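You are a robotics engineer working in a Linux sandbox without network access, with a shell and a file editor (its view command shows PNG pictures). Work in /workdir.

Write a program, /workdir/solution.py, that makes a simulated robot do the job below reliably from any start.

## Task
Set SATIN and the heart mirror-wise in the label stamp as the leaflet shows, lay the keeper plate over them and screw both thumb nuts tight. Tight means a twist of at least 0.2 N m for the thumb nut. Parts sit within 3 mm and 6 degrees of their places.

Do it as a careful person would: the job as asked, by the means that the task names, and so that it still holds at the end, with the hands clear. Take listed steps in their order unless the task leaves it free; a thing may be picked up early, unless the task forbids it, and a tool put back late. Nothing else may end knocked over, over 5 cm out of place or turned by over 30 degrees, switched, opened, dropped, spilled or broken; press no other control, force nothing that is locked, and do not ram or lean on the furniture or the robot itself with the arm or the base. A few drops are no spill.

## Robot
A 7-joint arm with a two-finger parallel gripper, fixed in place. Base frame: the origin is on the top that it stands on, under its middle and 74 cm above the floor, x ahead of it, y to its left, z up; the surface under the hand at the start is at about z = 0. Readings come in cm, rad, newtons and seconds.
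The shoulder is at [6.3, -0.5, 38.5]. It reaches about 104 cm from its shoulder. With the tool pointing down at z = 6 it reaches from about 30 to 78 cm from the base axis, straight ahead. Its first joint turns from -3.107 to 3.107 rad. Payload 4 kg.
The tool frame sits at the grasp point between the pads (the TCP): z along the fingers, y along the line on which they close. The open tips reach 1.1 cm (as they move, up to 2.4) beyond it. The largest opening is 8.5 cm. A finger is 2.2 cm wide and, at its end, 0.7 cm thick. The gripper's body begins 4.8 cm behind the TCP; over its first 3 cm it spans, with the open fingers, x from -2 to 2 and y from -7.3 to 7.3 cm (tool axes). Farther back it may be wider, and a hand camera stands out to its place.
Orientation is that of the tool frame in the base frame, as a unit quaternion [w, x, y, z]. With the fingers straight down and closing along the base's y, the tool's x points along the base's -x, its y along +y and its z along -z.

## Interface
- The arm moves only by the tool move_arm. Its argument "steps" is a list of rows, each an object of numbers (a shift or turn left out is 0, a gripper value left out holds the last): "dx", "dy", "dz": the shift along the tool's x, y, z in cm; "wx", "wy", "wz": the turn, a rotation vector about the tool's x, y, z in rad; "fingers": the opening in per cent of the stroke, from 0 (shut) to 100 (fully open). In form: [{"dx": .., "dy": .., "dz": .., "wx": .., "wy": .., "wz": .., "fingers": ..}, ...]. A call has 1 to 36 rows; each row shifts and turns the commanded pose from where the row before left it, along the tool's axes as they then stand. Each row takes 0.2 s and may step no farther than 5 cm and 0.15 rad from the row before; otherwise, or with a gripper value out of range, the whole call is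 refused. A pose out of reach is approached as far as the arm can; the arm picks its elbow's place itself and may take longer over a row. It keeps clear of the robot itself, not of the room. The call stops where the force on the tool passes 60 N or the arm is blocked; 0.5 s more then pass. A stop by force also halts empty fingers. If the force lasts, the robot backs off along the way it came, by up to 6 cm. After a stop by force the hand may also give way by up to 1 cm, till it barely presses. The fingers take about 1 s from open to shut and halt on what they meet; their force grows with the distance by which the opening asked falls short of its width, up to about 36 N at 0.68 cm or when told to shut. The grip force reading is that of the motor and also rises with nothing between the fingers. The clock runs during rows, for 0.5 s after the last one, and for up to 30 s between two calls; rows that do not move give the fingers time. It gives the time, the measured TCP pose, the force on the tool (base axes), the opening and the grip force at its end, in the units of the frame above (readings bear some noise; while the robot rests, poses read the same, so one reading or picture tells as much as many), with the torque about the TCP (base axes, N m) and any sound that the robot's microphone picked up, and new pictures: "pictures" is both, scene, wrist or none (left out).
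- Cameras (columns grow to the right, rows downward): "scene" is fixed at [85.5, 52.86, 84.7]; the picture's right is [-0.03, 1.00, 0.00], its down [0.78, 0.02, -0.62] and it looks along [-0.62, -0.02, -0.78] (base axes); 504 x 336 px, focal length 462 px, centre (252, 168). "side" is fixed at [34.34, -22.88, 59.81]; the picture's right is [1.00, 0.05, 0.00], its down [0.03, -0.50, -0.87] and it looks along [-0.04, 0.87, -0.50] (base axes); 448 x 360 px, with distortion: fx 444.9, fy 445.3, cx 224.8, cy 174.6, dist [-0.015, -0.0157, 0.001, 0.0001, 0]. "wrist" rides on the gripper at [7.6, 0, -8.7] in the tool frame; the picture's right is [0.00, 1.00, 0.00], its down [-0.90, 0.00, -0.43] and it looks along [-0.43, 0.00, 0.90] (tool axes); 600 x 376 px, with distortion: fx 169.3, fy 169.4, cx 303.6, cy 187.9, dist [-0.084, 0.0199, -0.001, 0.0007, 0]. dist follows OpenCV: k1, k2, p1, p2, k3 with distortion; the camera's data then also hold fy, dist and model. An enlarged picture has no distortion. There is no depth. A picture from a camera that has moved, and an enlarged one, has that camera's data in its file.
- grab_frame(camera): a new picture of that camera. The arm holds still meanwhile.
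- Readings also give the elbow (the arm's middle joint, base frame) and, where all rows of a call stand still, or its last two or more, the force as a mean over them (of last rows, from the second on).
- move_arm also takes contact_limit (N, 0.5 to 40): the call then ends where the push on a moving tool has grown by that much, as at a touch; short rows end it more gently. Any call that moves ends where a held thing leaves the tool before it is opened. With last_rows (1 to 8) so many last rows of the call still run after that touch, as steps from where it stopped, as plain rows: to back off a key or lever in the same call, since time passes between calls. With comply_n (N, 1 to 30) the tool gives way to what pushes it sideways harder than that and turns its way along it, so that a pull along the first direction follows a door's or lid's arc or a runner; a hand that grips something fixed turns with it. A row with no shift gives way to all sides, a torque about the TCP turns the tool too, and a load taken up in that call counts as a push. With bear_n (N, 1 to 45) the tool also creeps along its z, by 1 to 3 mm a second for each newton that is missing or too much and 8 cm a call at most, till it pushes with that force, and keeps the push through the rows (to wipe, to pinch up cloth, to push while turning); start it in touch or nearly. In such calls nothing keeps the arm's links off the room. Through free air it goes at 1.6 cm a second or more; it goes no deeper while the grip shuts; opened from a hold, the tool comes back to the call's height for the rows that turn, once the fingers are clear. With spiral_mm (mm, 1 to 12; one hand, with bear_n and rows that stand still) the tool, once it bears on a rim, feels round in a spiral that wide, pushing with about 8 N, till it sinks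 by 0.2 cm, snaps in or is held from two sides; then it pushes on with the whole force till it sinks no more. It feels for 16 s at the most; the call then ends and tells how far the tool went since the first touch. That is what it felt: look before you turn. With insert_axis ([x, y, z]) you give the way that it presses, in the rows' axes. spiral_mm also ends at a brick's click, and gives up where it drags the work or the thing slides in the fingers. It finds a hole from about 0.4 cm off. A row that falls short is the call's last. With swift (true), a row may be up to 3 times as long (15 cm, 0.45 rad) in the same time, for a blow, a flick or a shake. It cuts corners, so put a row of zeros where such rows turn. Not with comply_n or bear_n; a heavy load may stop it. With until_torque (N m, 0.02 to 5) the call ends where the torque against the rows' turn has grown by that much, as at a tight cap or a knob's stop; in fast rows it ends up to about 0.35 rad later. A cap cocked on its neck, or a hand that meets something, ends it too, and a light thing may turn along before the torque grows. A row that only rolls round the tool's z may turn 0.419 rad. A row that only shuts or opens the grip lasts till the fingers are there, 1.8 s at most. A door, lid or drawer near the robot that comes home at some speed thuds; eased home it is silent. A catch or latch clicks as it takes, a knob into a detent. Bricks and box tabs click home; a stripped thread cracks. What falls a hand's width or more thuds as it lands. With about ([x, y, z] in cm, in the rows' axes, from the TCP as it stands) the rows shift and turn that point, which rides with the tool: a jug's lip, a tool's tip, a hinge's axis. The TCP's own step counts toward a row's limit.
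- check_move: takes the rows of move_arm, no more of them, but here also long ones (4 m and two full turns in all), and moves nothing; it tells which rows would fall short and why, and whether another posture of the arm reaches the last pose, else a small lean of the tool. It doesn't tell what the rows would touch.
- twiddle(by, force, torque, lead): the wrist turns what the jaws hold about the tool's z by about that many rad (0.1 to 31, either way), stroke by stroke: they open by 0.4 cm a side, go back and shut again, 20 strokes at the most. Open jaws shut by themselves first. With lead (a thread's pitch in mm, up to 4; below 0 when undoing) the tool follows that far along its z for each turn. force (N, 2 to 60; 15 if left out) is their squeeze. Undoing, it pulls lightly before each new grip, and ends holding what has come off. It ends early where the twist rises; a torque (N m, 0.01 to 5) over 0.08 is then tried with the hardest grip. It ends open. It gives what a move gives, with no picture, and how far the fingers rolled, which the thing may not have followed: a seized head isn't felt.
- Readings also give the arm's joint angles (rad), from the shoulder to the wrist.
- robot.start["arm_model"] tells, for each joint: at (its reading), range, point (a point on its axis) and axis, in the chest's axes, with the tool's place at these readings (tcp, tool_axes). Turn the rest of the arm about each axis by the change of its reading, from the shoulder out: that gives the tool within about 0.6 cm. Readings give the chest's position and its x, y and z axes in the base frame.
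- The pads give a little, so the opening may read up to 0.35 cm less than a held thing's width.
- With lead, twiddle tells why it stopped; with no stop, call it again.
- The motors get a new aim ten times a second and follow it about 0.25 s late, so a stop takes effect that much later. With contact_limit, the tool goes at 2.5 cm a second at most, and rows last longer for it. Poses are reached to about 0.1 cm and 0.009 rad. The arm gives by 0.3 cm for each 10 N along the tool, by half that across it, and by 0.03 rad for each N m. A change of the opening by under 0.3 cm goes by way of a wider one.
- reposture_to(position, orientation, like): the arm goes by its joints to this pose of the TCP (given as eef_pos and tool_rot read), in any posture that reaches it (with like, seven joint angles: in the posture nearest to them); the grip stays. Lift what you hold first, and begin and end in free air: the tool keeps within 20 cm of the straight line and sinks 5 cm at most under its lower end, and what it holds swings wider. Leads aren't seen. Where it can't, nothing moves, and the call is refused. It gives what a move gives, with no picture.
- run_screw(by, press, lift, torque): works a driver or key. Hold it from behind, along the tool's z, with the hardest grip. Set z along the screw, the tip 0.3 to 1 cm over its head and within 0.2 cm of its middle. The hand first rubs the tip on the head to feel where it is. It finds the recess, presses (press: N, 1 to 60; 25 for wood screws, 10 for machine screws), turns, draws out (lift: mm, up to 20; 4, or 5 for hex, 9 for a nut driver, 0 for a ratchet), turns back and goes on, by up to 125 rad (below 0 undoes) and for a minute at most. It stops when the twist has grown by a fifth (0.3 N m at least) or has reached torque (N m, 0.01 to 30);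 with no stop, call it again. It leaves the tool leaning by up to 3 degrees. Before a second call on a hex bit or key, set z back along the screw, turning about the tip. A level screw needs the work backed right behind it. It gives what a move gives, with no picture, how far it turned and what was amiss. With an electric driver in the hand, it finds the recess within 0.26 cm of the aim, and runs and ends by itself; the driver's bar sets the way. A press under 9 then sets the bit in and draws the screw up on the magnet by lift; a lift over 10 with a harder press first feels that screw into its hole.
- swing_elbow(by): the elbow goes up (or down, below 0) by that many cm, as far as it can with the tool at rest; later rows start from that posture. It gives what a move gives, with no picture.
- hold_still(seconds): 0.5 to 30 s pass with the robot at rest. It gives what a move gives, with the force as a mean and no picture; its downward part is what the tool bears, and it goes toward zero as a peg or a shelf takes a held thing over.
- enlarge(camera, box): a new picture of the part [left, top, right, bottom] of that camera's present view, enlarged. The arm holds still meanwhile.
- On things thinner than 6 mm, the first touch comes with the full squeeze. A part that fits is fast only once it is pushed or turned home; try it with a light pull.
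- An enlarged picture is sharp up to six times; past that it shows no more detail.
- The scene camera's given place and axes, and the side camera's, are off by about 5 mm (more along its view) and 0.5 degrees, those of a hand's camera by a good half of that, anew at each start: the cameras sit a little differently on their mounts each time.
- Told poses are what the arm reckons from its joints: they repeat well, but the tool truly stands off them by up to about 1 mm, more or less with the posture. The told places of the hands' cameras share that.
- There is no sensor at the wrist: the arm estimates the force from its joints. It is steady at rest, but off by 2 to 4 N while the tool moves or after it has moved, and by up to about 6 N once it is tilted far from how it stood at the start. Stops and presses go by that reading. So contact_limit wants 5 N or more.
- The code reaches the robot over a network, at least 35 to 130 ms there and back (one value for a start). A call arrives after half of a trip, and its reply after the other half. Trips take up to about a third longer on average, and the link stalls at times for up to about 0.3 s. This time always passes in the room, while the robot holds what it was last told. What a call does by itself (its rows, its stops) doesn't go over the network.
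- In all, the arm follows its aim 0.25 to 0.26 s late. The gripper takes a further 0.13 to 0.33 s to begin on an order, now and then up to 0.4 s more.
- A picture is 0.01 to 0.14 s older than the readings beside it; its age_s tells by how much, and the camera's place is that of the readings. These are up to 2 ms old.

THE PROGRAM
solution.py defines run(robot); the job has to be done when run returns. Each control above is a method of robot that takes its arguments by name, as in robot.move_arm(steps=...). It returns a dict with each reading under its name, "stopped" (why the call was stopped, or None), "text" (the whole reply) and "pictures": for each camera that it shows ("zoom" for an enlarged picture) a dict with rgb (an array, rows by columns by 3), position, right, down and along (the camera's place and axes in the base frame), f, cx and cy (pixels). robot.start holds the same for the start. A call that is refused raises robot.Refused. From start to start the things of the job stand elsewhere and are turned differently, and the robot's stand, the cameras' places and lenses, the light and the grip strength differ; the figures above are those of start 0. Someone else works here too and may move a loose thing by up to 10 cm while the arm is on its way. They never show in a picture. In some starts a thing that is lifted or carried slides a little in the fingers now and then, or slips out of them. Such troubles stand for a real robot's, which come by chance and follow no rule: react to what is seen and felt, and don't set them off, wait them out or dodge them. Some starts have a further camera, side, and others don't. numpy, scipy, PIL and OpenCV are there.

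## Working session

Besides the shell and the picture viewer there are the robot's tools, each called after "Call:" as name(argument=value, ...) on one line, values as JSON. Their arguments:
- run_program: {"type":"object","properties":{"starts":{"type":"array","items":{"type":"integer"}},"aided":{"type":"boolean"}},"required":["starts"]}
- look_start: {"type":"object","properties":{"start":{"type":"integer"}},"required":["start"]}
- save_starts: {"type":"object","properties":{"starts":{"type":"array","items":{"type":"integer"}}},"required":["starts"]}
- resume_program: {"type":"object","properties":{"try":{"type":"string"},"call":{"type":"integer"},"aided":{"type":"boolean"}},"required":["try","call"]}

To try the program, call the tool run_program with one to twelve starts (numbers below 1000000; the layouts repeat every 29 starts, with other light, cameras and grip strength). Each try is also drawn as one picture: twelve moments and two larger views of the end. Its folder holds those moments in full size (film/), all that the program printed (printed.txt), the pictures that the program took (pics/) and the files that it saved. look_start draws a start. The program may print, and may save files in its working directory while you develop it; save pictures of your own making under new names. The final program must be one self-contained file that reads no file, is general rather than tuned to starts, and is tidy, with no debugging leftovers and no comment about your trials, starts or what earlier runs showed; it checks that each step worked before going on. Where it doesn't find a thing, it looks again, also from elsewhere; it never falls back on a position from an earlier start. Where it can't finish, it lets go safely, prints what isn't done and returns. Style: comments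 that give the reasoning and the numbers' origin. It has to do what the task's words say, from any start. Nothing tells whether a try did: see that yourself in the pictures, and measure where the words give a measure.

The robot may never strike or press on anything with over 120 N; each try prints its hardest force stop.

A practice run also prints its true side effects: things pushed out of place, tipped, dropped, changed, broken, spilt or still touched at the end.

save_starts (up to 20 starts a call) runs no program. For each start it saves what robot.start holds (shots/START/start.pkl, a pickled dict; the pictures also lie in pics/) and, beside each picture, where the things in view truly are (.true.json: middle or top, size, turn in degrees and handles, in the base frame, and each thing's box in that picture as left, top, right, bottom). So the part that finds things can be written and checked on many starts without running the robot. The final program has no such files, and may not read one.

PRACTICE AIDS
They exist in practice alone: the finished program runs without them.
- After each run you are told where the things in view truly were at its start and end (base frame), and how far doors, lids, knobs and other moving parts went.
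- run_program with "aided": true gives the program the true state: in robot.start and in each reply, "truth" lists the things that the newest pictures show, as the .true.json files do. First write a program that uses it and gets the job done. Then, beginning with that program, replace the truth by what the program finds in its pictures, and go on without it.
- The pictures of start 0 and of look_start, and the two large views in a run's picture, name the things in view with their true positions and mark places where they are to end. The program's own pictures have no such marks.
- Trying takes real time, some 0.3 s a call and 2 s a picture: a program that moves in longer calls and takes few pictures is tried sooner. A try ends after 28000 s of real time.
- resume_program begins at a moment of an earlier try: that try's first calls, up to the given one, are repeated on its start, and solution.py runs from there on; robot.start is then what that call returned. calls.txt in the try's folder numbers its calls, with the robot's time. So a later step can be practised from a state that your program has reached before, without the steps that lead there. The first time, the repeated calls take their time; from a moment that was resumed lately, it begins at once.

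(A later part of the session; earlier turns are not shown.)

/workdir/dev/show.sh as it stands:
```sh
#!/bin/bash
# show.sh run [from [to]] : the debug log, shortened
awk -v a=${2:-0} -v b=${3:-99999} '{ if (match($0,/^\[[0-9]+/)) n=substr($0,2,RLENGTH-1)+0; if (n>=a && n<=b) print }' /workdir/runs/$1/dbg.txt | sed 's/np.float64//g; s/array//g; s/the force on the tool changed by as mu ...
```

```bash
cd /workdir && ls && wc -l src/*.py && W=420 dev/show.sh 013_start2 38
```

```text
__pycache__
dev
pics
runs
shots
solution.py
src
start0
    7 src/0_head.py
  130 src/a_geometry.py
   42 src/b_hand.py
  239 src/c_fit.py
  184 src/d_parts.py
  380 src/e_seeing.py
  163 src/f_arm.py
  147 src/g_bench.py
  184 src/h_search.py
  192 src/i_grips.py
  312 src/j_job.py
 1980 total
[39 84s] confirm thumb nut 0.1 | true thumb nut off [-0. 0.03 0.02] yaw 167.0 tilt 0
[44 92s] picked thumb nut 2.41 21.7
[46 96s] in hand thumb nut [0.8 0.73] [ 0.069 -0.048 0.075 -0.003 -0.016 0. ] [ 0.043 -0.023 0.121 0.002 -0.019 -0. ]
[47 96s] sight 0.76 [-0.022 0.006 -0.016 -0.001 0.001 0.002]
[50 99s] in hand thumb nut [0.85 0.77] [-0.002 0.012 0.009 0.002 -0.002 -0. ] [-0.113 0.071 0.133 0.012 0.018 0. ]
[51 99s] sight 0.78 [-0.027 0.036 -0.036 -0.001 0. -0. ]
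[54 102s] over [-0.015 -0.001 1.553] roll 2.0 F [-0.2 0.5 0.4] T [-0.04, -0.1, 0.05] w 2.41 21.6 None None
[55 106s] STOP move_arm {'contact_limit': 9.0} stopped in row 13: touch [0.0, -0.1, 1.1]
[55 106s] down [-0.055 -0.006 0.873] roll 2.0 F [ 0. -0.1 1.1] T [0.07, -0.23, -0.05] w 2.41 22.3 stopped in row 13: touch; the commanded pose now lies on the row's line, as far along as the tool got None
[57 109s] turn [0.074 0.033 0.825] roll -0.0 F [-0.2 0.8 4.5] T [0.09, -0.02, 0.08] w 2.41 22.2 None None
[58 113s] turn [ 0.047 -0.085 0.764] roll -2.0 F [-0.4 -0.1 3.5] T [0.08, -0.05, 0.03] w 2.41 21.7 None None
[59 114s] open [ 0.104 -0.065 0.625] roll -2.0 F [-1. 1.4 -0.2] T [-0.14, -0.25, -0.01] w 3.56 0.1 None None
[60 118s] back [-0.018 0.014 0.613] roll 2.0 F [-0.2 -1.2 1.5] T [0.22, -0.17, 0.07] w 3.56 0.0 None None
[61 118s] [([32.5, -6.6, 2.0], 23.0, 0), ([47.3, 22.4, 6.8], 71.0, 0)]
[62 119s] shut [ 0.008 -0.011 0.593] roll 2.0 F [ 0.7 -1.1 0.3] T [0.04, 0.0, -0.04] w 2.41 21.6 None None
[63 124s] turn [ 0.054 -0.019 0.535] roll 0.0 F [-0.1 -1.2 6. ] T [0.2, -0.05, -0.02] w 2.41 22.0 None None
[64 131s] turn [ 0.05 -0.033 0.484] roll -2.0 F [ 0.5 -2.4 5.4] T [0.13, -0.15, -0.04] w 2.41 21.9 None None
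[65 132s] open [ 0.108 -0.059 0.204] roll -2.0 F [-0.3 0.1 0.8] T [0.03, -0.13, -0.01] w 3.56 0.0 None None
[66 136s] back [ 0.012 -0.001 0.233] roll 2.0 F [ 0.1 -0.9 1.2] T [0.13, -0.05, -0.11] w 3.56 0.1 None None
[67 136s] [([32.5, -6.6, 2.0], 23.0, 0), ([47.3, 22.4, 6.7], -153.0, 0)]
[68 137s] shut [ 0.002 -0.005 0.253] roll 2.0 F [ 0.7 -0.8 1.5] T [0.15, 0.01, -0.07] w 2.41 21.1 None None
[69 141s] turn [ 0.041 -0.016 0.224] roll 0.0 F [ 0. -0.1 4.9] T [0.33, -0.26, -0.09] w 2.41 21.8 None None
[70 145s] turn [ 0.031 -0.022 0.174] roll -1.99 F [-0.8 -1.8 4.9] T [0.26, -0.32, 0.0] w 2.41 21.3 None None
[71 146s] open [ 0.081 -0.1 -0.095] roll -2.0 F [ 0.2 -1.3 1. ] T [0.18, -0.14, 0.01] w 3.53 0.1 None None
[72 150s] back [ 0.002 0.014 -0.117] roll 2.0 F [-0.8 0. 0.1] T [0.09, -0.21, -0.02] w 3.53 0.0 None None
[73 150s] [([32.5, -6.6, 2.0], 23.0, 0), ([47.3, 22.4, 6.6], -18.0, 0)]
[74 151s] shut [ 0.013 -0.02 -0.117] roll 2.0 F [-0.6 0.8 0.2] T [0.15, -0.25, -0.01] w 2.41 22.2 None None
[75 155s] turn [ 0.029 -0.01 -0.136] roll -0.0 F [0.1 0.2 4.5] T [0.27, -0.14, 0.01] w 2.41 21.4 None None
[76 158s] turn [ 0.037 -0.046 -0.226] roll -2.0 F [-0.4 -1. 4.9] T [0.2, -0.08, 0.04] w 2.41 21.8 None None
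[77 160s] open [ 0.152 -0.034 -0.426] roll -2.0 F [ 0.2 -1. 0.8] T [0.3, -0.04, 0.0] w 3.6 0.1 None None
[78 163s] back [ 0.028 -0.011 -0.407] roll 2.0 F [-0.1 0.4 1.2] T [-0.1, -0.14, -0.03] w 3.6 0.0 None None
[79 163s] [([32.5, -6.6, 2.0], 23.0, 0), ([47.3, 22.4, 6.5], 116.0, 0)]
[80 165s] shut [ 0.026 -0.026 -0.417] roll 2.0 F [-0.4 0.1 2. ] T [0.02, -0.19, -0.08] w 2.41 22.2 None None
[81 231s] twiddle [-0.042 -0.085 -0.826] roll -3.4 F [-0.1 0.1 0.4] T [0.04, -0.11, -0.01] w 3.6 0.2 None None
[81 231s] 0]]|fingers rolled: 17.977|strokes: 6
[82 231s] [([32.5, -6.6, 2.0], 23.0, 0), ([47.3, 22.4, 6.2], 171.0, 0)]
[83 269s] STOP twiddle {'by': 25, 'torque': 0.3, 'lead': 2.0} the twist at the wrist rose to the torque asked for [-0.6, 0.3, 0.2]
[83 269s] twiddle [ 0.12 0.037 -0.855] roll -0.39 F [-0.6 0.3 0.2] T [0.04, -0.26, -0.01] w 3.6 0.2 the twist at the wrist rose to the torque asked for None
[83 269s] 0]]|fingers rolled: 4.224|strokes: 4|stopped: the twist at the wrist rose to the torque asked for
[84 269s] [([32.5, -6.6, 2.0], 23.0, 0), ([47.3, 22.4, 6.1], -60.0, 0)]
[86 271s] plan thumb nut ((0.0), 4.0, 0.0, 'pick', ([-0.243, 27.359, 4.362, 0. , -0. , -0.021]), 'place', ([ 0.317, 56.784, 8.411, -0.001, -0.001, -0.146]), 'tilt', 0.0)
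[88 275s] confirm thumb nut 0.1 | true thumb nut off [-0.01 -0.04 0.02] yaw 23.0 tilt 0
[93 282s] picked thumb nut 2.56 21.5
[95 287s] in hand thumb nut [0.87 0.8 ] [-0.004 -0.016 0.053 -0.012 -0.005 -0. ] [-0.021 0.003 0.083 -0.012 -0.002 0. ]
[96 287s] sight 0.78 [ 0.149 -0.059 0.018 0. 0.002 -0. ]
[99 290s] in hand thumb nut [0.86 0.79] [-0.003 0.002 0.013 -0. 0. -0. ] [-0.009 0.01 0.023 0.001 0.001 0. ]
[100 290s] sight 0.76 [-0.036 0.018 0.038 0.001 0.001 0.001]
[104 294s] over [ 0.152 -0.021 1.536] roll 2.01 F [-0.9 0. 0.5] T [0.1, -0.21, -0.07] w 2.56 21.7 None None
[105 296s] STOP move_arm {'contact_limit': 9.0} stopped in row 8: touch [-0.3, -1.4, 0.0]
[105 296s] down [ 0.036 -0.008 1.256] roll 2.01 F [-0.3 -1.4 0. ] T [0.2, -0.12, -0.11] w 2.52 21.3 stopped in row 8: touch; the commanded pose now lies on the row's line, as far along as the tool got None
[107 314s] felt [0.084 0.162 0.696] roll 1.99 F [3.6 4.6 3.8] T [0.1, 0.05, 0.05] w 2.41 21.7 None None
[107 314s] clock: 314.1|eef_pos: [59.74, 17.64, 9.14]|tool_rot: [-0.002, 0.404, 0.915, 0.006]|force: [3.6, 4.6, 3.8]|mean force: [-1.01, -0.34, 5.28]|torque: [0.1, 0.05, 0.05]|grip_width: 2.41|grasp_force: 21.7|joint angles: [-0.016, 1.07, -0.628, 1.395, 0.7, 0.899, 1.511]|elbow: [42.72, -1.3, 59.0]|joints allow a turn about the tool's z of: [5.76, -1.745]|the tool went since the first touch: [-0.03, -0.2, -0.11]|che
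[108 381s] twiddle [-0.042 0.298 0.375] roll -3.41 F [-0.1 -0.4 0.2] T [0.1, -0.08, -0.02] w 3.74 0.0 None None
[108 381s] 0]]|fingers rolled: 17.977|strokes: 6
[109 381s] [([59.8, 17.5, 6.5], -155.0, 0), ([47.3, 22.4, 6.1], -61.0, 0)]
[110 441s] twiddle [-0.058 0.304 0.145] roll -3.41 F [-0.3 -1. 0.4] T [0.2, -0.12, -0.14] w 3.74 0.2 None None
[110 441s] 0]]|fingers rolled: 12.566|strokes: 5
[111 441s] [([59.8, 17.5, 6.2], -155.0, 0), ([47.3, 22.4, 6.1], -61.0, 0)]
[113 444s] END calls 113 pics 39 cpu 22
```

```bash
cd /workdir && cat dev/x_thread.py && cat dev/show.sh && cat dev/harness.py
```

```text
def _do(self):
    bench, arm = self.bench, self.arm
    self.search.find_board()
    WANTED[BLOCK] = 6
    self.search.survey()
    variant = int(abs(bench.holder.pose[1, 3]) > 10)
    for i in range(2):
        nut = [n for n in bench.of(NUT) if n.seat is None][0]
        def get():
            plan = self.planner.to_seat(nut, NUT_SEATS[i])
            if plan is None:
                self.bring_in(nut); plan = self.planner.to_seat(nut, NUT_SEATS[i])
            self.pick(nut, plan)
            T = plan.target @ plan.grip.tool
            seat = inv(bench.holder.pose) @ plan.target @ turn(Z * (2.0 - arm.polar(T)[5]))
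            self.line_up(seat, 0, (3.8, 1.7), 3)
            return seat
        seat = self.persist(get)
        off = 0.0 if i == 0 else 0.12
        arm.settle(self.tool_for(seat, off, 1.5), vec(0.03, 0.03, 0.1, 0.02, 0.02, 0.1))
        def st(tag): dbg('  ', tag, self.offset_from(seat), 'roll', round(arm.roll, 2), 'F', arm.force, 'T', arm.reply['torque'], 'w', arm.width, arm.reply['grasp_force'], arm.reply['stopped'], arm.reply.get('sound'))
        st('over')
        arm.feel_to(shift(z=-1.5) @ arm.aim, 0.1); st('down')
        bench.picture(bench.held.middle, 3)
        if i == 1:
            arm.feel_in(6, 2); st('felt'); dbg(arm.reply['text'].replace('\n', '|'))
        if variant == 0 or i == 0:
          for k in range(4 if i == 0 else 2):
            for h in range(2):
                arm.take(arm.robot.move_arm(steps=[{'wz': 0.4}] * 5 + [{'wz': 0.0}], bear_n=5, until_torque=0.15)); st('turn')
            arm.take(arm.robot.move_arm(steps=[{'fingers': 42.0}])); st('open')
            arm.take(arm.robot.move_arm(steps=[{'wz': -0.4}] * 10 + [{'wz': 0.0}])); st('back')
            bench.picture(apply(bench.holder.pose, seat[:3, 3]) + 2 * Z, 3)
            dbg([(t['centre'], t['yaw'], t['tilt']) for t in _R.last_truth if 'nut' in t['name']])
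            arm.take(arm.robot.move_arm(steps=[{'fingers': 0.0}])); st('shut')
        for k in range(3 if i == 0 else 2):
            arm.take(arm.robot.twiddle(by=25, torque=0.3, lead=1.25 if variant == 0 else 2.0)); st('twiddle')
            dbg(arm.reply['text'].split('chest axes')[1].replace('\n', '|')[50:])
            bench.picture(apply(bench.holder.pose, seat[:3, 3]) + 2 * Z, 3)
            dbg([(t['centre'], t['yaw'], t['tilt']) for t in _R.last_truth if 'nut' in t['name']])
            if arm.reply['stopped']: break
        self.let_go(); nut.seat = seat; bench.place_holder(bench.holder.pose)
Job.do = _do
#!/bin/bash
# show.sh run [from [to]] : the debug log, shortened
awk -v a=${2:-0} -v b=${3:-99999} '{ if (match($0,/^\[[0-9]+/)) n=substr($0,2,RLENGTH-1)+0; if (n>=a && n<=b) print }' /workdir/runs/$1/dbg.txt | sed 's/np.float64//g; s/array//g; s/the force on the tool changed by as much as was asked/touch/; s/  */ /g' | cut -c1-${W:-210}

# ================= development harness (not part of the final program)
import json as _js, traceback as _tb, time as _time, builtins as _bi
np.set_printoptions(precision=3, suppress=True, linewidth=200)
class _Rec:
    def __init__(s, robot):
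        s._r = robot; s.start = robot.start; s.Refused = robot.Refused; s.log = []; s.clock = robot.start['clock']; s.truth = {}; s.n = 0; s.npic = 0; s.pics = []
        s._keep('start', {}, robot.start)
    def _keep(s, name, kw, r):
        q = dict(r)
        if q.get('pictures'):
            q['pictures'] = {c: dict(p, rgb=None) for c, p in q['pictures'].items()}
            s.npic += 1
            if name != 'start': s.pics.append(dict(n=s.n, eef=list(s.eef), width=s.width, truth=r.get('truth')))
        if 'eef_pos' in q: s.eef, s.width = q['eef_pos'], q['grip_width']
        s.log.append((name, kw, q)); s.clock = r.get('clock', s.clock)
        if r.get('truth'): s.last_truth = r['truth']
    def __getattr__(s, name):
        f = getattr(s._r, name)
        def g(**kw):
            r = f(**kw); s.n += 1; s._keep(name, kw, r)
            if r.get('stopped') or r.get('sound'): dbg('   STOP', name, {k: v for k, v in kw.items() if k != 'steps'}, str(r.get('stopped')).split('; the commanded')[0][:200], r.get('sound', ''), r.get('force'))
            return r
        return g
_R = None
_TXT = []
def dbg(*a):
    _TXT.append((f'[{_R.n} {_R.clock:.0f}s] ' if _R else '') + ' '.join(map(str, a)))
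def print(*a):
    dbg('PRINT', *a); _bi.print(f'[{_R.n}]', ' '.join(map(str, a))[:150])
def _wrap(owner, name, show):
    f = getattr(owner, name) if not isinstance(owner, dict) else owner[name]
    def g(*a, **k):
        r = f(*a, **k)
        try: show(r, *a, **k)
        except Exception: _tb.print_exc()
        return r
    if isinstance(owner, dict): owner[name] = g
    else: setattr(owner, name, g)
def _p(T): return None if T is None else f'{np.round(T[:3,3],2)} yaw {np.degrees(yaw_of(T)):.1f} tilt {np.degrees(angle(T[:3,2],Z)):.1f}'
def _vs(part):
    if part is None: return ''
    best = None
    for t in getattr(_R, 'last_truth', []):
        d = np.linalg.norm(np.array(t['centre']) - part.middle)
        if best is None or d < best[0]: best = (d, t)
    return '' if best is None else f"| true {best[1]['name']} off {np.round(part.middle-best[1]['centre'],2)} yaw {best[1]['yaw']} tilt {best[1]['tilt']}"
_wrap(Search, 'examine', lambda r, s, kind, guess: dbg('examine', kind.name, np.round(guess[:3,3],1), '->', r, _p(r.pose) if r else '', _vs(r)))
0 and _wrap(globals(), 'fit_level', lambda r, kind, *a, **k: dbg('   fit_level', kind.name, _p(r[0]), round(r[1],2)))
_wrap(globals(), 'fit_upright_block', lambda r, *a, **k: dbg('   upright', r[1], round(r[2],2)))
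_wrap(globals(), 'fit_tumbled', lambda r, *a, **k: dbg('   any', _p(r[0]), round(r[1],2)))
_wrap(globals(), 'calibrate', lambda r, m, *a, **k: dbg('   calibrate', twist_between(m, r[0]), _p(r[1])))
_wrap(globals(), 'print_contrast', lambda r, *a, **k: r is not None and dbg('   print', round(r,2)))
_wrap(globals(), 'fit_board', lambda r, b, *a, **k: dbg('   board', _p(b), '->', _p(r)))
for _n in ('spot_blocks', 'spot_nuts', 'spot_plates'):
    _wrap(globals(), _n, lambda r, *a, _n=_n, **k: dbg('  ', _n, [(round(float(m),2), *map(float,np.round(T[:3,3],0))) for m, T in r[:10]]))
_wrap(Planner, 'cheapest', lambda r, s, part, *a: dbg('plan', part, r and (round(r.cost,2), r.opening, r.askew, 'pick', s.arm.polar(r.tool_at(part)), 'place', s.arm.polar(r.target @ r.grip.tool), 'tilt', round(angle(r.target[:3,2],Z),2))))
_wrap(Job, 'confirm', lambda r, s, part: dbg('   confirm', part, round(r,2), _vs(part)))
_wrap(Job, 'pick', lambda r, s, part, plan: dbg('   picked', part, s.arm.width, s.arm.reply['grasp_force']))
_real_run = run
def run(robot):
    global _R
    _R = _Rec(robot); t = _time.process_time()
    try: _real_run(_R)
    except Exception: dbg(_tb.format_exc()); _bi.print(_tb.format_exc()[-250:])
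    finally:
        open('pics.txt', 'w').write(_js.dumps(_R.pics, default=lambda o: np.asarray(o).tolist()))
        open('log.txt', 'w').write('\n'.join(f"{i} {n} { {k: (len(v) if k == 'steps' else v) for k, v in kw.items()} } " + ' '.join(f'{k}={r.get(k)}' for k in ('clock', 'eef_pos', 'force', 'torque', 'grip_width', 'grasp_force', 'stopped')) for i, (n, kw, r) in enumerate(_R.log)))
        dbg('END calls', _R.n, 'pics', _R.npic, 'cpu', round(_time.process_time() - t))
        open('dbg.txt', 'w').write('\n'.join(_TXT) + '\n')
```

```bash
cd /workdir && W=330 dev/show.sh 013_start15 52; grep -n twiddle -A0 runs/013_start15/log.txt | cut -c1-250; ls runs/013_start15
```

```text
[54 121s] in hand thumb nut [0.68 0.62] [ 0. -0.016 0.018 -0.009 -0.002 0. ] [-0.023 0.002 0.047 -0.01 0.005 0. ]
[55 121s] sight 0.75 [ 0.024 -0.009 0.015 -0.001 0.002 0. ]
[56 122s] over [0.006 0. 1.554] roll 2.0 F [-0.2 -0.7 -0.7] T [0.13, -0.06, 0.08] w 2.6 26.7 None None
[57 126s] STOP move_arm {'contact_limit': 9.0} stopped in row 13: touch [0.3, -2.0, 0.8]
[57 126s] down [-0.116 0.045 0.814] roll 2.0 F [ 0.3 -2. 0.8] T [0.16, 0.0, 0.17] w 2.6 26.7 stopped in row 13: touch; the commanded pose now lies on the row's line, as far along as the tool got None
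[59 130s] turn [0.06 0.013 0.756] roll -0.0 F [-1.2 -3. 5.8] T [0.07, -0.11, 0.13] w 2.6 26.3 None None
[60 134s] turn [-0.01 -0.131 0.706] roll -2.0 F [ 0.1 -1.6 3.1] T [0.01, -0.06, 0.01] w 2.6 26.9 None None
[61 135s] open [-0.004 -0.131 0.696] roll -2.0 F [-0.8 -0.3 -0.2] T [0.01, -0.12, -0.06] w 3.61 0.1 None None
[62 139s] back [ 0.002 -0.022 0.414] roll 2.0 F [ 0.3 0.5 -0.1] T [0.01, -0.02, -0.08] w 3.61 0.1 None None
[63 139s] [([73.1, 8.1, 2.0], 13.0, 0), ([56.3, 7.5, 6.8], -154.0, 0)]
[64 141s] shut [-0.007 0.035 0.454] roll 2.0 F [-0.6 -0.9 -0.2] T [0.15, -0.03, -0.09] w 2.55 27.0 None None
[65 146s] STOP move_arm {'bear_n': 5, 'until_torque': 0.15} stopped in row 5: the torque grew by the amount asked [-0.4, -0.9, 0.0]
[65 146s] turn [ 0. -0.043 0.415] roll 0.28 F [-0.4 -0.9 0. ] T [0.08, -0.02, 0.01] w 2.55 26.7 stopped in row 5: the torque grew by the amount asked; the commanded pose is now the measured one None
[66 152s] turn [-0.079 -0.04 0.316] roll -1.72 F [-1.2 -0.8 3.7] T [0.06, 0.22, 0.03] w 2.55 26.9 None None
[67 154s] open [-0.087 -0.033 0.316] roll -1.72 F [ 0.7 -0.6 -0.4] T [0.2, 0.12, -0.03] w 3.56 0.1 None None
[68 157s] back [-0.1 -0.045 0.124] roll 2.29 F [-0.3 -0.4 -0.1] T [0.1, -0.04, -0.05] w 3.56 0.0 None None
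[69 157s] [([73.1, 8.1, 2.0], 13.0, 0), ([56.3, 7.5, 6.7], -8.0, 0)]
[70 159s] shut [-0.091 -0.006 0.124] roll 2.29 F [-0.9 -2.5 -0.3] T [0.19, 0.09, -0.03] w 2.52 27.2 None None
[71 163s] STOP move_arm {'bear_n': 5, 'until_torque': 0.15} stopped in row 4: the torque grew by the amount asked [-1.9, -1.1, 0.5]
[71 163s] turn [ 0.026 -0.053 -0.006] roll 0.78 F [-1.9 -1.1 0.5] T [-0.04, -0.22, 0.07] w 2.44 27.1 stopped in row 4: the torque grew by the amount asked; the commanded pose is now the measured one None
[72 167s] turn [-0.054 -0.087 -0.064] roll -1.21 F [-2.9 -3. 3.5] T [0.03, 0.06, 0.07] w 2.41 26.4 None None
[73 168s] open [-0.05 -0.071 -0.074] roll -1.21 F [-0.2 -0.2 0.1] T [0.05, 0.03, 0.05] w 3.61 0.1 None None
[74 172s] back [-0.094 -0.16 -0.316] roll 2.79 F [ 0.5 -1.1 -0.3] T [0.24, 0.02, -0.02] w 3.61 0.1 None None
[75 172s] [([73.1, 8.1, 2.0], 13.0, 0), ([56.3, 7.5, 6.6], 142.0, 0)]
[76 174s] shut [-0.158 -0.107 -0.286] roll 2.79 F [-0.7 -3. 0. ] T [0.02, -0.05, -0.07] w 2.44 26.9 None None
[77 179s] turn [-0.007 0.107 -0.335] roll 0.78 F [-3.9 -4.1 4.3] T [0.15, 0.01, 0.05] w 2.41 26.7 None None
[78 185s] turn [ 0.102 -0.131 -0.393] roll -1.22 F [-1.9 -2. 4.6] T [0.07, 0.01, 0.07] w 2.41 27.2 None None
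[79 187s] open [ 0.114 -0.124 -0.393] roll -1.22 F [-0.2 0.5 -0.1] T [-0.02, -0.16, 0.03] w 3.61 0.1 None None
[80 191s] back [-0.047 -0.109 -0.616] roll 2.78 F [-0.1 -1.2 -0.3] T [0.19, -0.08, -0.01] w 3.61 0.1 None None
[81 191s] [([73.1, 8.1, 2.0], 13.0, 0), ([56.3, 7.5, 6.5], -85.0, 0)]
[82 192s] shut [-0.112 -0.089 -0.586] roll 2.78 F [-0.5 -1.7 -0.6] T [0.07, -0.16, -0.06] w 2.44 26.8 None None
[83 260s] twiddle [-0.073 -0.128 -0.873] roll -2.64 F [ 0.1 -0.9 -1.1] T [0.22, -0.06, 0.07] w 3.67 0.1 None None
[83 260s] 0]]|fingers rolled: 17.977|strokes: 6
[84 260s] [([73.1, 8.1, 2.0], 13.0, 0), ([56.3, 7.5, 6.2], -30.0, 0)]
[85 298s] STOP twiddle {'by': 25, 'torque': 0.3, 'lead': 1.25} the twist at the wrist rose to the torque asked for [-0.4, -1.0, 0.0]
[85 298s] twiddle [ 0.063 -0.047 -0.904] roll -0.8 F [-0.4 -1. 0. ] T [0.2, -0.11, 0.03] w 3.61 0.1 the twist at the wrist rose to the torque asked for None
[85 298s] 0]]|fingers rolled: 4.241|strokes: 4|stopped: the twist at the wrist rose to the torque asked for
[86 298s] [([73.1, 8.1, 2.0], 13.0, 0), ([56.3, 7.5, 6.1], 76.0, 0)]
[88 300s] plan thumb nut ((0.0), 4.0, 0.0, 'pick', ([ 0.12 , 67.63 , 4.338, -0. , 0. , 0.137]), 'place', ([-0.05 , 58.772, 8.513, -0.002, -0.007, 0.205]), 'tilt', 0.01)
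[90 303s] confirm thumb nut 0.07 | true thumb nut off [ 0.01 -0.04 -0.01] yaw 13.0 tilt 0
[95 311s] picked thumb nut 2.6 26.7
[97 315s] in hand thumb nut [0.77 0.7 ] [ 0.036 -0.03 0.053 -0.003 -0.015 -0. ] [ 0.058 -0.034 0.042 -0.003 -0.025 0. ]
[98 315s] sight 0.8 [ 0.03 0.016 -0.105 -0. 0. 0.004]
[101 318s] in hand thumb nut [0.76 0.69] [-0.014 0.006 0.027 -0.005 -0.004 0. ] [-0.035 0.005 0.059 -0.013 -0.004 0. ]
[102 318s] sight 0.8 [ 0.017 -0.019 -0.025 -0. 0. 0.001]
[107 324s] over [0.053 0.008 1.507] roll 2.0 F [-0.5 -0.5 -0.5] T [0.11, -0.05, -0.02] w 2.6 26.4 None None
[108 327s] STOP move_arm {'contact_limit': 9.0} stopped in row 13: touch [1.9, -2.3, 0.1]
[108 327s] down [-0.045 0.047 0.886] roll 2.0 F [ 1.9 -2.3 0.1] T [0.07, -0.06, 0.13] w 2.6 27.1 stopped in row 13: touch; the commanded pose now lies on the row's line, as far along as the tool got None
[110 345s] felt [-0.014 0.069 0.776] roll 1.99 F [ 0.5 -0.2 5.1] T [0.03, -0.02, 0.02] w 2.6 26.5 None None
[110 345s] clock: 344.7|eef_pos: [64.66, -2.91, 9.07]|tool_rot: [-0.003, 0.566, 0.824, 0.004]|force: [0.5, -0.2, 5.1]|mean force: [0.96, -1.76, 5.18]|torque: [0.03, -0.02, 0.02]|grip_width: 2.6|grasp_force: 26.5|joint angles: [-0.278, 1.058, -0.442, 1.292, 0.482, 0.897, 1.67]|elbow: [41.0, -10.59, 59.31]|joints allow a turn abou
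[111 349s] turn [0.045 0.026 0.747] roll 0.01 F [-0.2 0.2 5.5] T [0.05, -0.14, 0.11] w 2.6 26.8 None None
[112 353s] turn [ 0.008 -0.026 0.647] roll -1.99 F [ 0.3 -0.3 4.9] T [0.21, -0.15, 0.03] w 2.6 26.5 None None
[113 354s] open [ 0.022 -0.022 0.638] roll -1.99 F [ 0.3 -0.3 -0.7] T [0.23, 0.02, 0.08] w 3.61 0.0 None None
[114 358s] back [-0.022 0.285 0.367] roll 2.0 F [ 0. -1.3 -0.1] T [0.28, 0.0, 0.08] w 3.61 0.0 None None
[115 358s] [([64.7, -2.9, 6.8], -119.0, 0), ([56.3, 7.5, 6.1], 76.0, 0)]
[116 360s] shut [-0.063 0.094 0.416] roll 2.0 F [ 3.8 -0.6 -0.4] T [0.22, -0.04, -0.01] w 2.55 26.9 None None
[117 365s] turn [0.075 0.077 0.338] roll 0.0 F [-1.5 -0.2 5.3] T [0.1, -0.13, 0.08] w 2.55 26.5 None None
[118 370s] turn [ 0.051 -0.032 0.248] roll -2.0 F [0.1 0.1 4.6] T [0.15, -0.05, 0.08] w 2.55 26.9 None None
[119 372s] open [ 0.051 -0.032 0.238] roll -2.0 F [ 0.8 -0.5 -1.2] T [0.1, -0.01, 0.09] w 3.56 0.0 None None
[120 376s] back [ 0.017 0.233 -0.103] roll 2.0 F [ 0.1 0. -0.9] T [0.18, -0.05, 0.06] w 3.56 0.0 None None
[121 376s] [([64.7, -2.9, 6.7], 10.0, 0), ([56.3, 7.5, 6.1], 76.0, 0)]
[122 377s] shut [-0.065 0.091 -0.034] roll 2.0 F [ 3. -0.1 -1. ] T [0.14, -0.07, -0.05] w 2.52 27.6 None None
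[123 443s] twiddle [-0.119 -0.003 -0.343] roll -3.41 F [-0.5 -0.3 -1. ] T [-0.02, -0.05, 0.08] w 3.81 0.1 None None
[123 443s] 0]]|fingers rolled: 17.977|strokes: 6
[124 443s] [([64.7, -2.9, 6.3], 49.0, 0), ([56.3, 7.5, 6.1], 76.0, 0)]
[125 512s] STOP twiddle {'by': 25, 'torque': 0.3, 'lead': 1.25} the twist at the wrist rose to the torque asked for [0.4, -0.8, -0.6]
[125 512s] twiddle [ 0.061 0.024 -0.583] roll -1.56 F [ 0.4 -0.8 -0.6] T [0.13, 0.09, 0.02] w 3.61 0.1 the twist at the wrist rose to the torque asked for None
[125 512s] 0]]|fingers rolled: 11.676|strokes: 6|stopped: the twist at the wrist rose to the torque asked for
[126 512s] [([64.7, -2.9, 6.1], 111.0, 0), ([56.3, 7.5, 6.1], 76.0, 0)]
[128 514s] END calls 128 pics 43 cpu 26
84:83 twiddle {'by': 25, 'torque': 0.3, 'lead': 1.25} clock=260.2 eef_pos=[56.26, 7.53, 7.52] force=[0.1, -0.9, -1.1] torque=[0.22, -0.06, 0.07] grip_width=3.67 grasp_force=0.1 stopped=None
--
86:85 twiddle {'by': 25, 'torque': 0.3, 'lead': 1.25} clock=298.0 eef_pos=[56.23, 7.51, 7.49] force=[-0.4, -1.0, 0.0] torque=[0.2, -0.11, 0.03] grip_width=3.61 grasp_force=0.1 stopped=the twist at the wrist rose to the torque asked for
--
124:123 twiddle {'by': 25, 'torque': 0.3, 'lead': 1.25} clock=443.2 eef_pos=[64.72, -2.94, 7.95] force=[-0.5, -0.3, -1.0] torque=[-0.02, -0.05, 0.08] grip_width=3.81 grasp_force=0.1 stopped=None
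--
126:125 twiddle {'by': 25, 'torque': 0.3, 'lead': 1.25} clock=511.7 eef_pos=[64.64, -2.9, 7.71] force=[0.4, -0.8, -0.6] torque=[0.13, 0.09, 0.02] grip_width=3.61 grasp_force=0.1 stopped=the twist at the wrist rose to the torque asked for
calls.txt
dbg.txt
film
film.png
log.txt
pics
pics.txt
printed.txt
solution.py
```

```bash
cd /workdir && cat src/0_head.py src/a_geometry.py src/b_hand.py src/c_fit.py
```

```text
import functools
import itertools

import cv2
import numpy as np
from scipy.spatial.transform import Rotation

# ---------------------------------------------------------------- geometry
# A pose is a 4 x 4 matrix in the base frame; lengths are in cm, angles in rad.

X, Y, Z = np.eye(3)


def vec(*numbers):
    return np.array(numbers, float)


def unit(v):
    return v / max(np.linalg.norm(v), 1e-9)


def rot(rotation_vector):
    return cv2.Rodrigues(np.asarray(rotation_vector, float))[0]


def rotvec(R):
    return Rotation.from_matrix(R).as_rotvec()


def pose(R=None, p=(0, 0, 0)):
    T = np.eye(4)
    if R is not None:
        T[:3, :3] = R
    T[:3, 3] = p
    return T


def shift(x=0.0, y=0.0, z=0.0):
    return pose(p=(x, y, z))


def turn(rotation_vector):
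    return pose(rot(rotation_vector))


def flat(x, y, z, yaw):
    """The pose of something that stands level."""
    return pose(rot(Z * yaw), (x, y, z))


def inv(T):
    return pose(T[:3, :3].T, -T[:3, :3].T @ T[:3, 3])


def apply(T, points):
    return np.asarray(points, float) @ T[:3, :3].T + T[:3, 3]


def nudge(T, twist):
    """T shifted by twist[:3] and turned by twist[3:], both in its own axes."""
    return T @ pose(rot(twist[3:]), twist[:3])


def twist_between(A, B):
    """The twist for which nudge(A, twist) is B."""
    D = inv(A) @ B
    return np.r_[D[:3, 3], rotvec(D[:3, :3])]


def gap(A, B):
    return float(np.linalg.norm(A[:3, 3] - B[:3, 3]))


def angle(a, b):
    return float(np.arccos(np.clip(unit(a) @ unit(b), -1, 1)))


def swing(a, b):
    """The smallest rotation that takes direction a to direction b."""
    axis = np.cross(a, b)
    if np.linalg.norm(axis) < 1e-9:
        axis = np.cross(a, X if abs(unit(a)[0]) < 0.9 else Y)
    return rot(unit(axis) * angle(a, b))


def wrap(a):
    return (a + np.pi) % (2 * np.pi) - np.pi


def yaw_of(T):
    return float(np.arctan2(T[1, 0], T[0, 0]))


def box(centre, half):
    """A solid box: its pose and its half sizes."""
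    return pose(p=centre), vec(*half)


def moved_boxes(T, boxes):
    return [(T @ B, half) for B, half in boxes]


def corners(solid):
    B, half = solid
    return apply(B, np.array(list(itertools.product((-1, 1), repeat=3))) * half)


def hidden_by(boxes, points, eye):
    """Which points have one of the boxes between them and the eye."""
    hidden = np.zeros(len(points), bool)
    for B, half in boxes:
        start = (points - B[:3, 3]) @ B[:3, :3]
        way = (eye - B[:3, 3]) @ B[:3, :3] - start
        way[np.abs(way) < 1e-9] = 1e-9
        a, b = (-half - start) / way, (half - start) / way
        enter, leave = np.minimum(a, b).max(1), np.maximum(a, b).min(1)
        hidden |= (leave > np.maximum(enter, 0)) & (enter < 1)
    return hidden


def distance_to(boxes, points):
    """Each point's distance from the nearest box, below 0 inside one."""
    if not boxes:
        return np.full(len(points), np.inf)
    frames, halves = (np.array(column) for column in zip(*boxes))
    q = np.abs((points - frames[:, None, :3, 3]) @ frames[:, :3, :3]) - halves[:, None]
    return (np.linalg.norm(np.maximum(q, 0), axis=2) + np.minimum(q.max(2), 0)).min(0)


class Mishap(Exception):
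    """A step went wrong in a way that a new look and a new try may mend."""


class Stuck(Exception):
    """The job can't be taken any further."""


# ---------------------------------------------------------------- the hand
# All in the tool frame. The sizes are the data sheet's, or were taken from pictures of the hand.

FULL_OPENING = 8.5
CAMERA_AXES = Rotation.from_matrix(np.c_[(0, 1, 0), (-0.9027, 0, -0.4303), (-0.4303, 0, 0.9027)]).as_matrix()
CAMERA_PLACE = vec(7.6, 0, -8.7)


def tip_reach(width):
    """How far the fingertips stand beyond the TCP: they swing on 5.7 cm links as they close."""
    return min(2.4, np.sqrt(5.7 ** 2 - (width / 2 - 0.51) ** 2) - 3.2)


@functools.lru_cache(maxsize=64)
def hand_spheres(width):
    """Balls that fill the hand and wrist at an opening, as rows of x, y, z and radius.
    Those of the pads are true to size; the larger ones include up to 0.5 cm to spare."""
    h, t = width / 2, tip_reach(width)
    balls = [(0, 0, -10.5, 4.6), (0, 0, -15, 4.9), (0, 0, -20, 5.1), (0, 0, -25.5, 5.3), (0, 0, -31, 6),
             (8.1, 0, -9.9, 2.3), (-4.8, 0, -9.5, 2.8)]
    for side in (-1, 1):
        for x, back in itertools.product((-1, -0.33, 0.33, 1), (0.1, 0.7, 1.4, 2.1)):
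            balls += [(x, side * (h + 0.1), t - back, 0.1), (x, side * (h + 0.6), t - back, 0.1)]
        for x in (-0.45, 0.45):
            balls += [(x, side * (h + 1), t - 1.3, 0.35), (x, side * (h + 1), t - 2.1, 0.35),
                      (x, side * (h + 1), t - 3.3, 0.9), (x, side * (h + 2.2), t - 5.2, 1.3),
                      (x, side * (0.45 * h + 4), t - 7.6, 1.7), (x, side * 2.2, -6.9, 2)]
        balls.append((6, side * 2.7, -15, 2.8))
    return np.array(balls)


def hand_screens(width):
    """Boxes round what the wrist camera sees of the hand."""
    h, t = width / 2, tip_reach(width)
    boxes = [box((0, 0, -8.3), (2.1, 7.3, 4))]
    for side in (-1, 1):
        boxes += [box((0, side * (h + 0.45), t - 1.9), (1.22, 0.55, 2.05)),
                  box((0, side * (h + 1), t - 2), (0.9, 0.5, 1.2)),
                  box((0, side * (h + 1.7), t - 4.9), (1.7, 1.8, 2.2))]
    return boxes


# ---------------------------------------------------------------- edge fitting
# Steel and brass go from white to nearly black with the angle of view, so parts
# are placed by their edges, whichever side of an edge is the brighter one.

class Shape:
    """A part's edges as points with tangents, and the solids that may hide them."""

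    def __init__(self, spacing):
        self.spacing = spacing
        self.points, self.tangents = np.zeros((0, 3)), np.zeros((0, 3))
        self.boxes, self.posts = [], []

    def _add(self, points, tangents):
        self.points = np.vstack([self.points, points])
        self.tangents = np.vstack([self.tangents, tangents])

    def line(self, a, b, spacing=None):
        a, b = vec(*a), vec(*b)
        n = max(2, round(np.linalg.norm(b - a) / (spacing or self.spacing)))
        share = (np.arange(n)[:, None] + 1) / (n + 1)
        self._add(a + share * (b - a), np.tile(unit(b - a), (n, 1)))

    def rectangle(self, hx, hy, z, spacing=None):
        ring = [(hx, hy, z), (-hx, hy, z), (-hx, -hy, z), (hx, -hy, z)]
        for i in range(4):
            self.line(ring[i - 1], ring[i], spacing)

    def circle(self, x, radius, z, n):
        a = (np.arange(n) + 0.5) * 2 * np.pi / n
        c, s, zero = np.cos(a), np.sin(a), np.zeros(n)
        self._add(np.c_[x + radius * c, radius * s, z + zero], np.c_[-s, c, zero])

    def cuboid(self, hx, hy, z0, z1, spacing=None, solid=True):
        self.rectangle(hx, hy, z0, spacing)
        self.rectangle(hx, hy, z1, spacing)
        for sx, sy in itertools.product((-1, 1), repeat=2):
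            self.line((sx * hx, sy * hy, z0), (sx * hx, sy * hy, z1), spacing)
        if solid:
            self.boxes.append(box((0, 0, (z0 + z1) / 2), (hx, hy, (z1 - z0) / 2)))

    def edges(self, eye):
        """The points, their tangents and which of them show, for an eye in the part's frame."""
        points, tangents = [self.points], [self.tangents]
        solids = [(B, half - 0.004) for B, half in self.boxes]
        for x, radius, z0, z1 in self.posts:
            toward = eye[:2] - (x, 0)
            facing = np.arctan2(toward[1], toward[0])
            # A round post's outline is where the line of sight grazes it.
            graze = np.arccos(min(1.0, radius / max(np.linalg.norm(toward), 1e-6)))
            for a in (facing - graze, facing + graze):
                z = np.linspace(z0, z1, 10)[1:-1]
                points.append(np.c_[x + radius * np.cos(a) + 0 * z, radius * np.sin(a) + 0 * z, z])
                tangents.append(np.tile(Z, (len(z), 1)))
            for k in range(3):  # three crossed slabs stand in for its round body
                solids.append((flat(x, 0, (z0 + z1) / 2, facing + (k + 0.5) * np.pi / 3),
                               vec(0.85 * radius, 0.49 * radius, (z1 - z0) / 2 - 0.004)))
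        points, tangents = np.vstack(points), np.vstack(tangents)
        return points, tangents, ~hidden_by(solids, points, eye)


class View:
    """A picture with its camera's pose and the boxes that stand in its way."""

    def __init__(self, picture, camera, screens=()):
        self.rgb = np.ascontiguousarray(picture["rgb"])
        self.f, self.cx, self.cy = picture["f"], picture["cx"] - 0.5, picture["cy"] - 0.5
        self.dist = picture.get("dist")
        self.camera, self.screens = camera, list(screens)
        self.height, self.width = self.rgb.shape[:2]
        # The square root lifts the edges of dark faces to those of bright ones.
        self.tone = cv2.GaussianBlur(16 * np.sqrt(self.rgb.astype(np.float32)), (0, 0), 0.8)

    @property
    def eye(self):
        return self.camera[:3, 3]

    def project(self, points):
        """Pixels of points, and whether they lie in the picture."""
        local = apply(inv(self.camera), points)
        xy = local[..., :2] / np.maximum(local[..., 2:], 1e-3)
        ahead = local[..., 2] > 1
        if self.dist is not None:
            xy, ahead = distort(xy, self.dist), ahead & ((xy ** 2).sum(-1) < 5)
        u = xy * self.f + (self.cx, self.cy)
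        inside = (u > 2).all(-1) & (u[..., 0] < self.width - 3) & (u[..., 1] < self.height - 3)
        return u, inside & ahead

    def rays(self, pixels):
        xy = (np.asarray(pixels, float).reshape(-1, 2) - (self.cx, self.cy)) / self.f
        if self.dist is not None:
            xy = cv2.undistortPoints(xy[:, None], np.eye(3), np.asarray(self.dist, float))[:, 0]
        d = np.c_[xy, np.ones(len(xy))] @ self.camera[:3, :3].T
        return d / np.linalg.norm(d, axis=1)[:, None]

    def on_plane(self, pixels, z):
        d = self.rays(pixels)
        return self.eye + d * ((z - self.eye[2]) / np.minimum(d[:, 2], -1e-3))[:, None]

    def sees(self, points):
        return self.project(points)[1] & ~hidden_by(self.screens, points, self.eye)

    def scale(self, point):
        """Pixels per cm at that point."""
        return self.f / max(apply(inv(self.camera), point)[2], 1.0)

    def plan(self, T, xs, ys):
        """The picture laid on the x-y plane of pose T, and where that plane is in sight."""
        gx, gy = np.meshgrid(xs, ys)
        points = apply(T, np.stack([gx, gy, 0 * gx], -1))
        seen = self.sees(points.reshape(-1, 3)).reshape(gx.shape)
        return sample(self.rgb, self.project(points)[0]).astype(np.float32), seen


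def distort(xy, dist):
    k1, k2, p1, p2, k3 = dist
    x, y = xy[..., 0], xy[..., 1]
    r2 = np.minimum(x * x + y * y, 25)
    radial = 1 + r2 * (k1 + r2 * (k2 + r2 * k3))
    return np.stack([x * radial + 2 * p1 * x * y + p2 * (r2 + 2 * x * x),
                     y * radial + 2 * p2 * x * y + p1 * (r2 + 2 * y * y)], -1)


def sample(image, pixels):
    """The image's values at a two-dimensional array of pixel positions."""
    return cv2.remap(image, np.clip(pixels, -9, 9999).astype(np.float32), None,
                     cv2.INTER_LINEAR, borderMode=cv2.BORDER_REPLICATE)


def outline(shape, T, view, screens=()):
    """The shape's edges that show in a view: their indices, points, pixels and normals."""
    points, tangents, shown = shape.edges(apply(inv(T), view.eye))
    points, tangents = apply(T, points), tangents @ T[:3, :3].T
    u, inside = view.project(points)
    along = view.project(points + 0.01 * tangents)[0] - u
    length = np.linalg.norm(along, axis=1)
    # An edge seen nearly end on has no clear direction in the picture.
    shown &= inside & (length > 0.0025 * view.scale(T[:3, 3]))
    index = np.flatnonzero(shown)
    index = index[~hidden_by(view.screens + list(screens), points[index], view.eye)]
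    normals = np.c_[-along[index, 1], along[index, 0]] / length[index, None]
    return index, points[index], u[index], normals


def edge_profiles(view, u, normals, reach):
    """The strength of edges across each normal, from -reach to reach pixels."""
    steps = np.arange(-reach - 1, reach + 2)[None, :, None]
    line = u[:, None] + steps * normals[:, None]
    side = np.c_[-normals[:, 1], normals[:, 0]][:, None]
    tone = sum(sample(view.tone, line + k * side) for k in (-1.5, 0, 1.5)) / 3
    return np.linalg.norm(tone[:, 2:] - tone[:, :-2], axis=2) / 2


def nearest_edges(view, u, normals, reach):
    """For each point the offset in pixels of the likeliest edge, and a weight from 0 to 1."""
    g = edge_profiles(view, u, normals, reach + 1)
    before, here, after = g[:, :-2], g[:, 1:-1], g[:, 2:]
    offsets = np.arange(-reach, reach + 1)
    # Grain alone gives peaks of up to about 2.5; a plain edge gives 10 and more.
    strength = np.where((here >= before) & (here > after) & (here > 2.5), here, 0)
    best = np.argmax(np.sqrt(strength) * np.exp(-(offsets / reach) ** 2), axis=1)
    a, b, c = (part[np.arange(len(u)), best] for part in (before, here, after))
    fraction = np.clip(0.5 * (a - c) / np.minimum(a - 2 * b + c, -1e-6), -0.5, 0.5)
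    return offsets[best] + fraction, np.minimum(strength[np.arange(len(u)), best] / 12, 1)


def edge_terms(shape, T, view, reach_cm, screens=()):
    """One view's part in a least-squares step: the offsets to close, their weights, and how
    they change with a twist of the part."""
    _, points, u, normals = outline(shape, T, view, screens)
    if len(u) < 6:
        return np.zeros(0), np.zeros(0), np.zeros((0, 6))
    reach = int(np.clip(round(reach_cm * view.scale(T[:3, 3])), 2, 30))
    offset, weight = nearest_edges(view, u, normals, reach)
    weight = weight / (1 + (offset / max(0.35 * reach, 0.7)) ** 2) ** 2
    c = apply(inv(view.camera), points)
    m = view.f / c[:, 2:] * np.c_[normals, -(normals * c[:, :2]).sum(1) / c[:, 2]]
    m = m @ view.camera[:3, :3].T @ T[:3, :3]
    # Neighbouring points err together, so each counts as good to 1.5 pixels only.
    return offset, weight / 1.5 ** 2, np.c_[m, np.cross(apply(inv(T), points), m)]


def fit(shape, T, views, spread, reaches=(0.2, 0.1, 0.06, 0.04, 0.03), screens=(), prior=None, slack=1e-4):
    """The pose near T at which the shape's edges lie on the pictures'. spread tells how far it
    may be from prior (else from T), as a twist; reaches how far each round looks, and slack how
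    far the views may disagree with each other, both in cm."""
    prior = T if prior is None else prior
    slides = np.zeros((len(views), 3))
    stiffness = np.diag(1 / np.square(np.r_[spread, [slack] * slides.size]))
    for reach in reaches:
        A, b = stiffness.copy(), stiffness @ np.r_[twist_between(T, prior), -slides.ravel()]
        for i, view in enumerate(views):
            offset, weight, J = edge_terms(shape, T @ shift(*slides[i]), view, reach, screens)
            J = np.hstack([J] + [J[:, :3] * (k == i) for k in range(len(views))])
            A += J.T @ (J * weight[:, None])
            b += J.T @ (offset * weight)
        step = np.linalg.solve(A, b)
        T, slides = nudge(T, step[:6]), slides + step[6:].reshape(-1, 3)
    return T


def support(shape, T, views, screens=()):
    """The share of the shape's visible edges that the pictures bear out, from 0 to 1."""
    marks = []
    for view in views:
        _, _, u, normals = outline(shape, T, view, screens)
        if len(u) >= 6:
            offset, weight = nearest_edges(view, u, normals, 3)
            marks.append(np.minimum(2 * weight, 1) * np.exp(-(offset / 1.6) ** 2))
    marks = np.concatenate(marks) if marks else []
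    return float(np.sum(marks) / max(len(marks), 25))


def snap(shape, T, view, reach_cm, turns=(np.zeros(3),), screens=()):
    """A first, rough fit: T turned by the best of turns and slid across the line of sight."""
    scale = view.scale(T[:3, 3])
    stride = max(1.0, reach_cm * scale / 14)
    grid = np.arange(-reach_cm * scale, reach_cm * scale + 0.1, stride)
    slides = np.stack(np.meshgrid(grid, grid), -1).reshape(-1, 2)
    tone = cv2.GaussianBlur(view.tone, (0, 0), 0.6 * stride)
    gx, gy = (cv2.Sobel(tone, cv2.CV_32F, *order) * stride / 8 for order in ((1, 0), (0, 1)))
    tensor = np.dstack([(gx * gx).sum(2), (gx * gy).sum(2), (gy * gy).sum(2)])
    best, best_mark = T, -1.0
    for rotation in turns:
        turned = T @ turn(rotation)
        _, _, u, n = outline(shape, turned, view, screens)
        if len(u) < 6:
            continue
        t = sample(tensor, slides[:, None] + u[None])
        across = t[..., 0] * n[:, 0] ** 2 + 2 * t[..., 1] * n[:, 0] * n[:, 1] + t[..., 2] * n[:, 1] ** 2
        total = t[..., 0] + t[..., 2]
        # Count an edge by how well it lines up, and a strong one little more than a weak one.
        marks = ((across / (total + 1e-3)) ** 3 * np.sqrt(total / (total + 150))).mean(1)
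        if marks.max() > best_mark:
            best_mark = marks.max()
            slide = view.camera[:3, :2] @ slides[marks.argmax()] / scale
            best = pose(p=slide) @ turned
    return best
```

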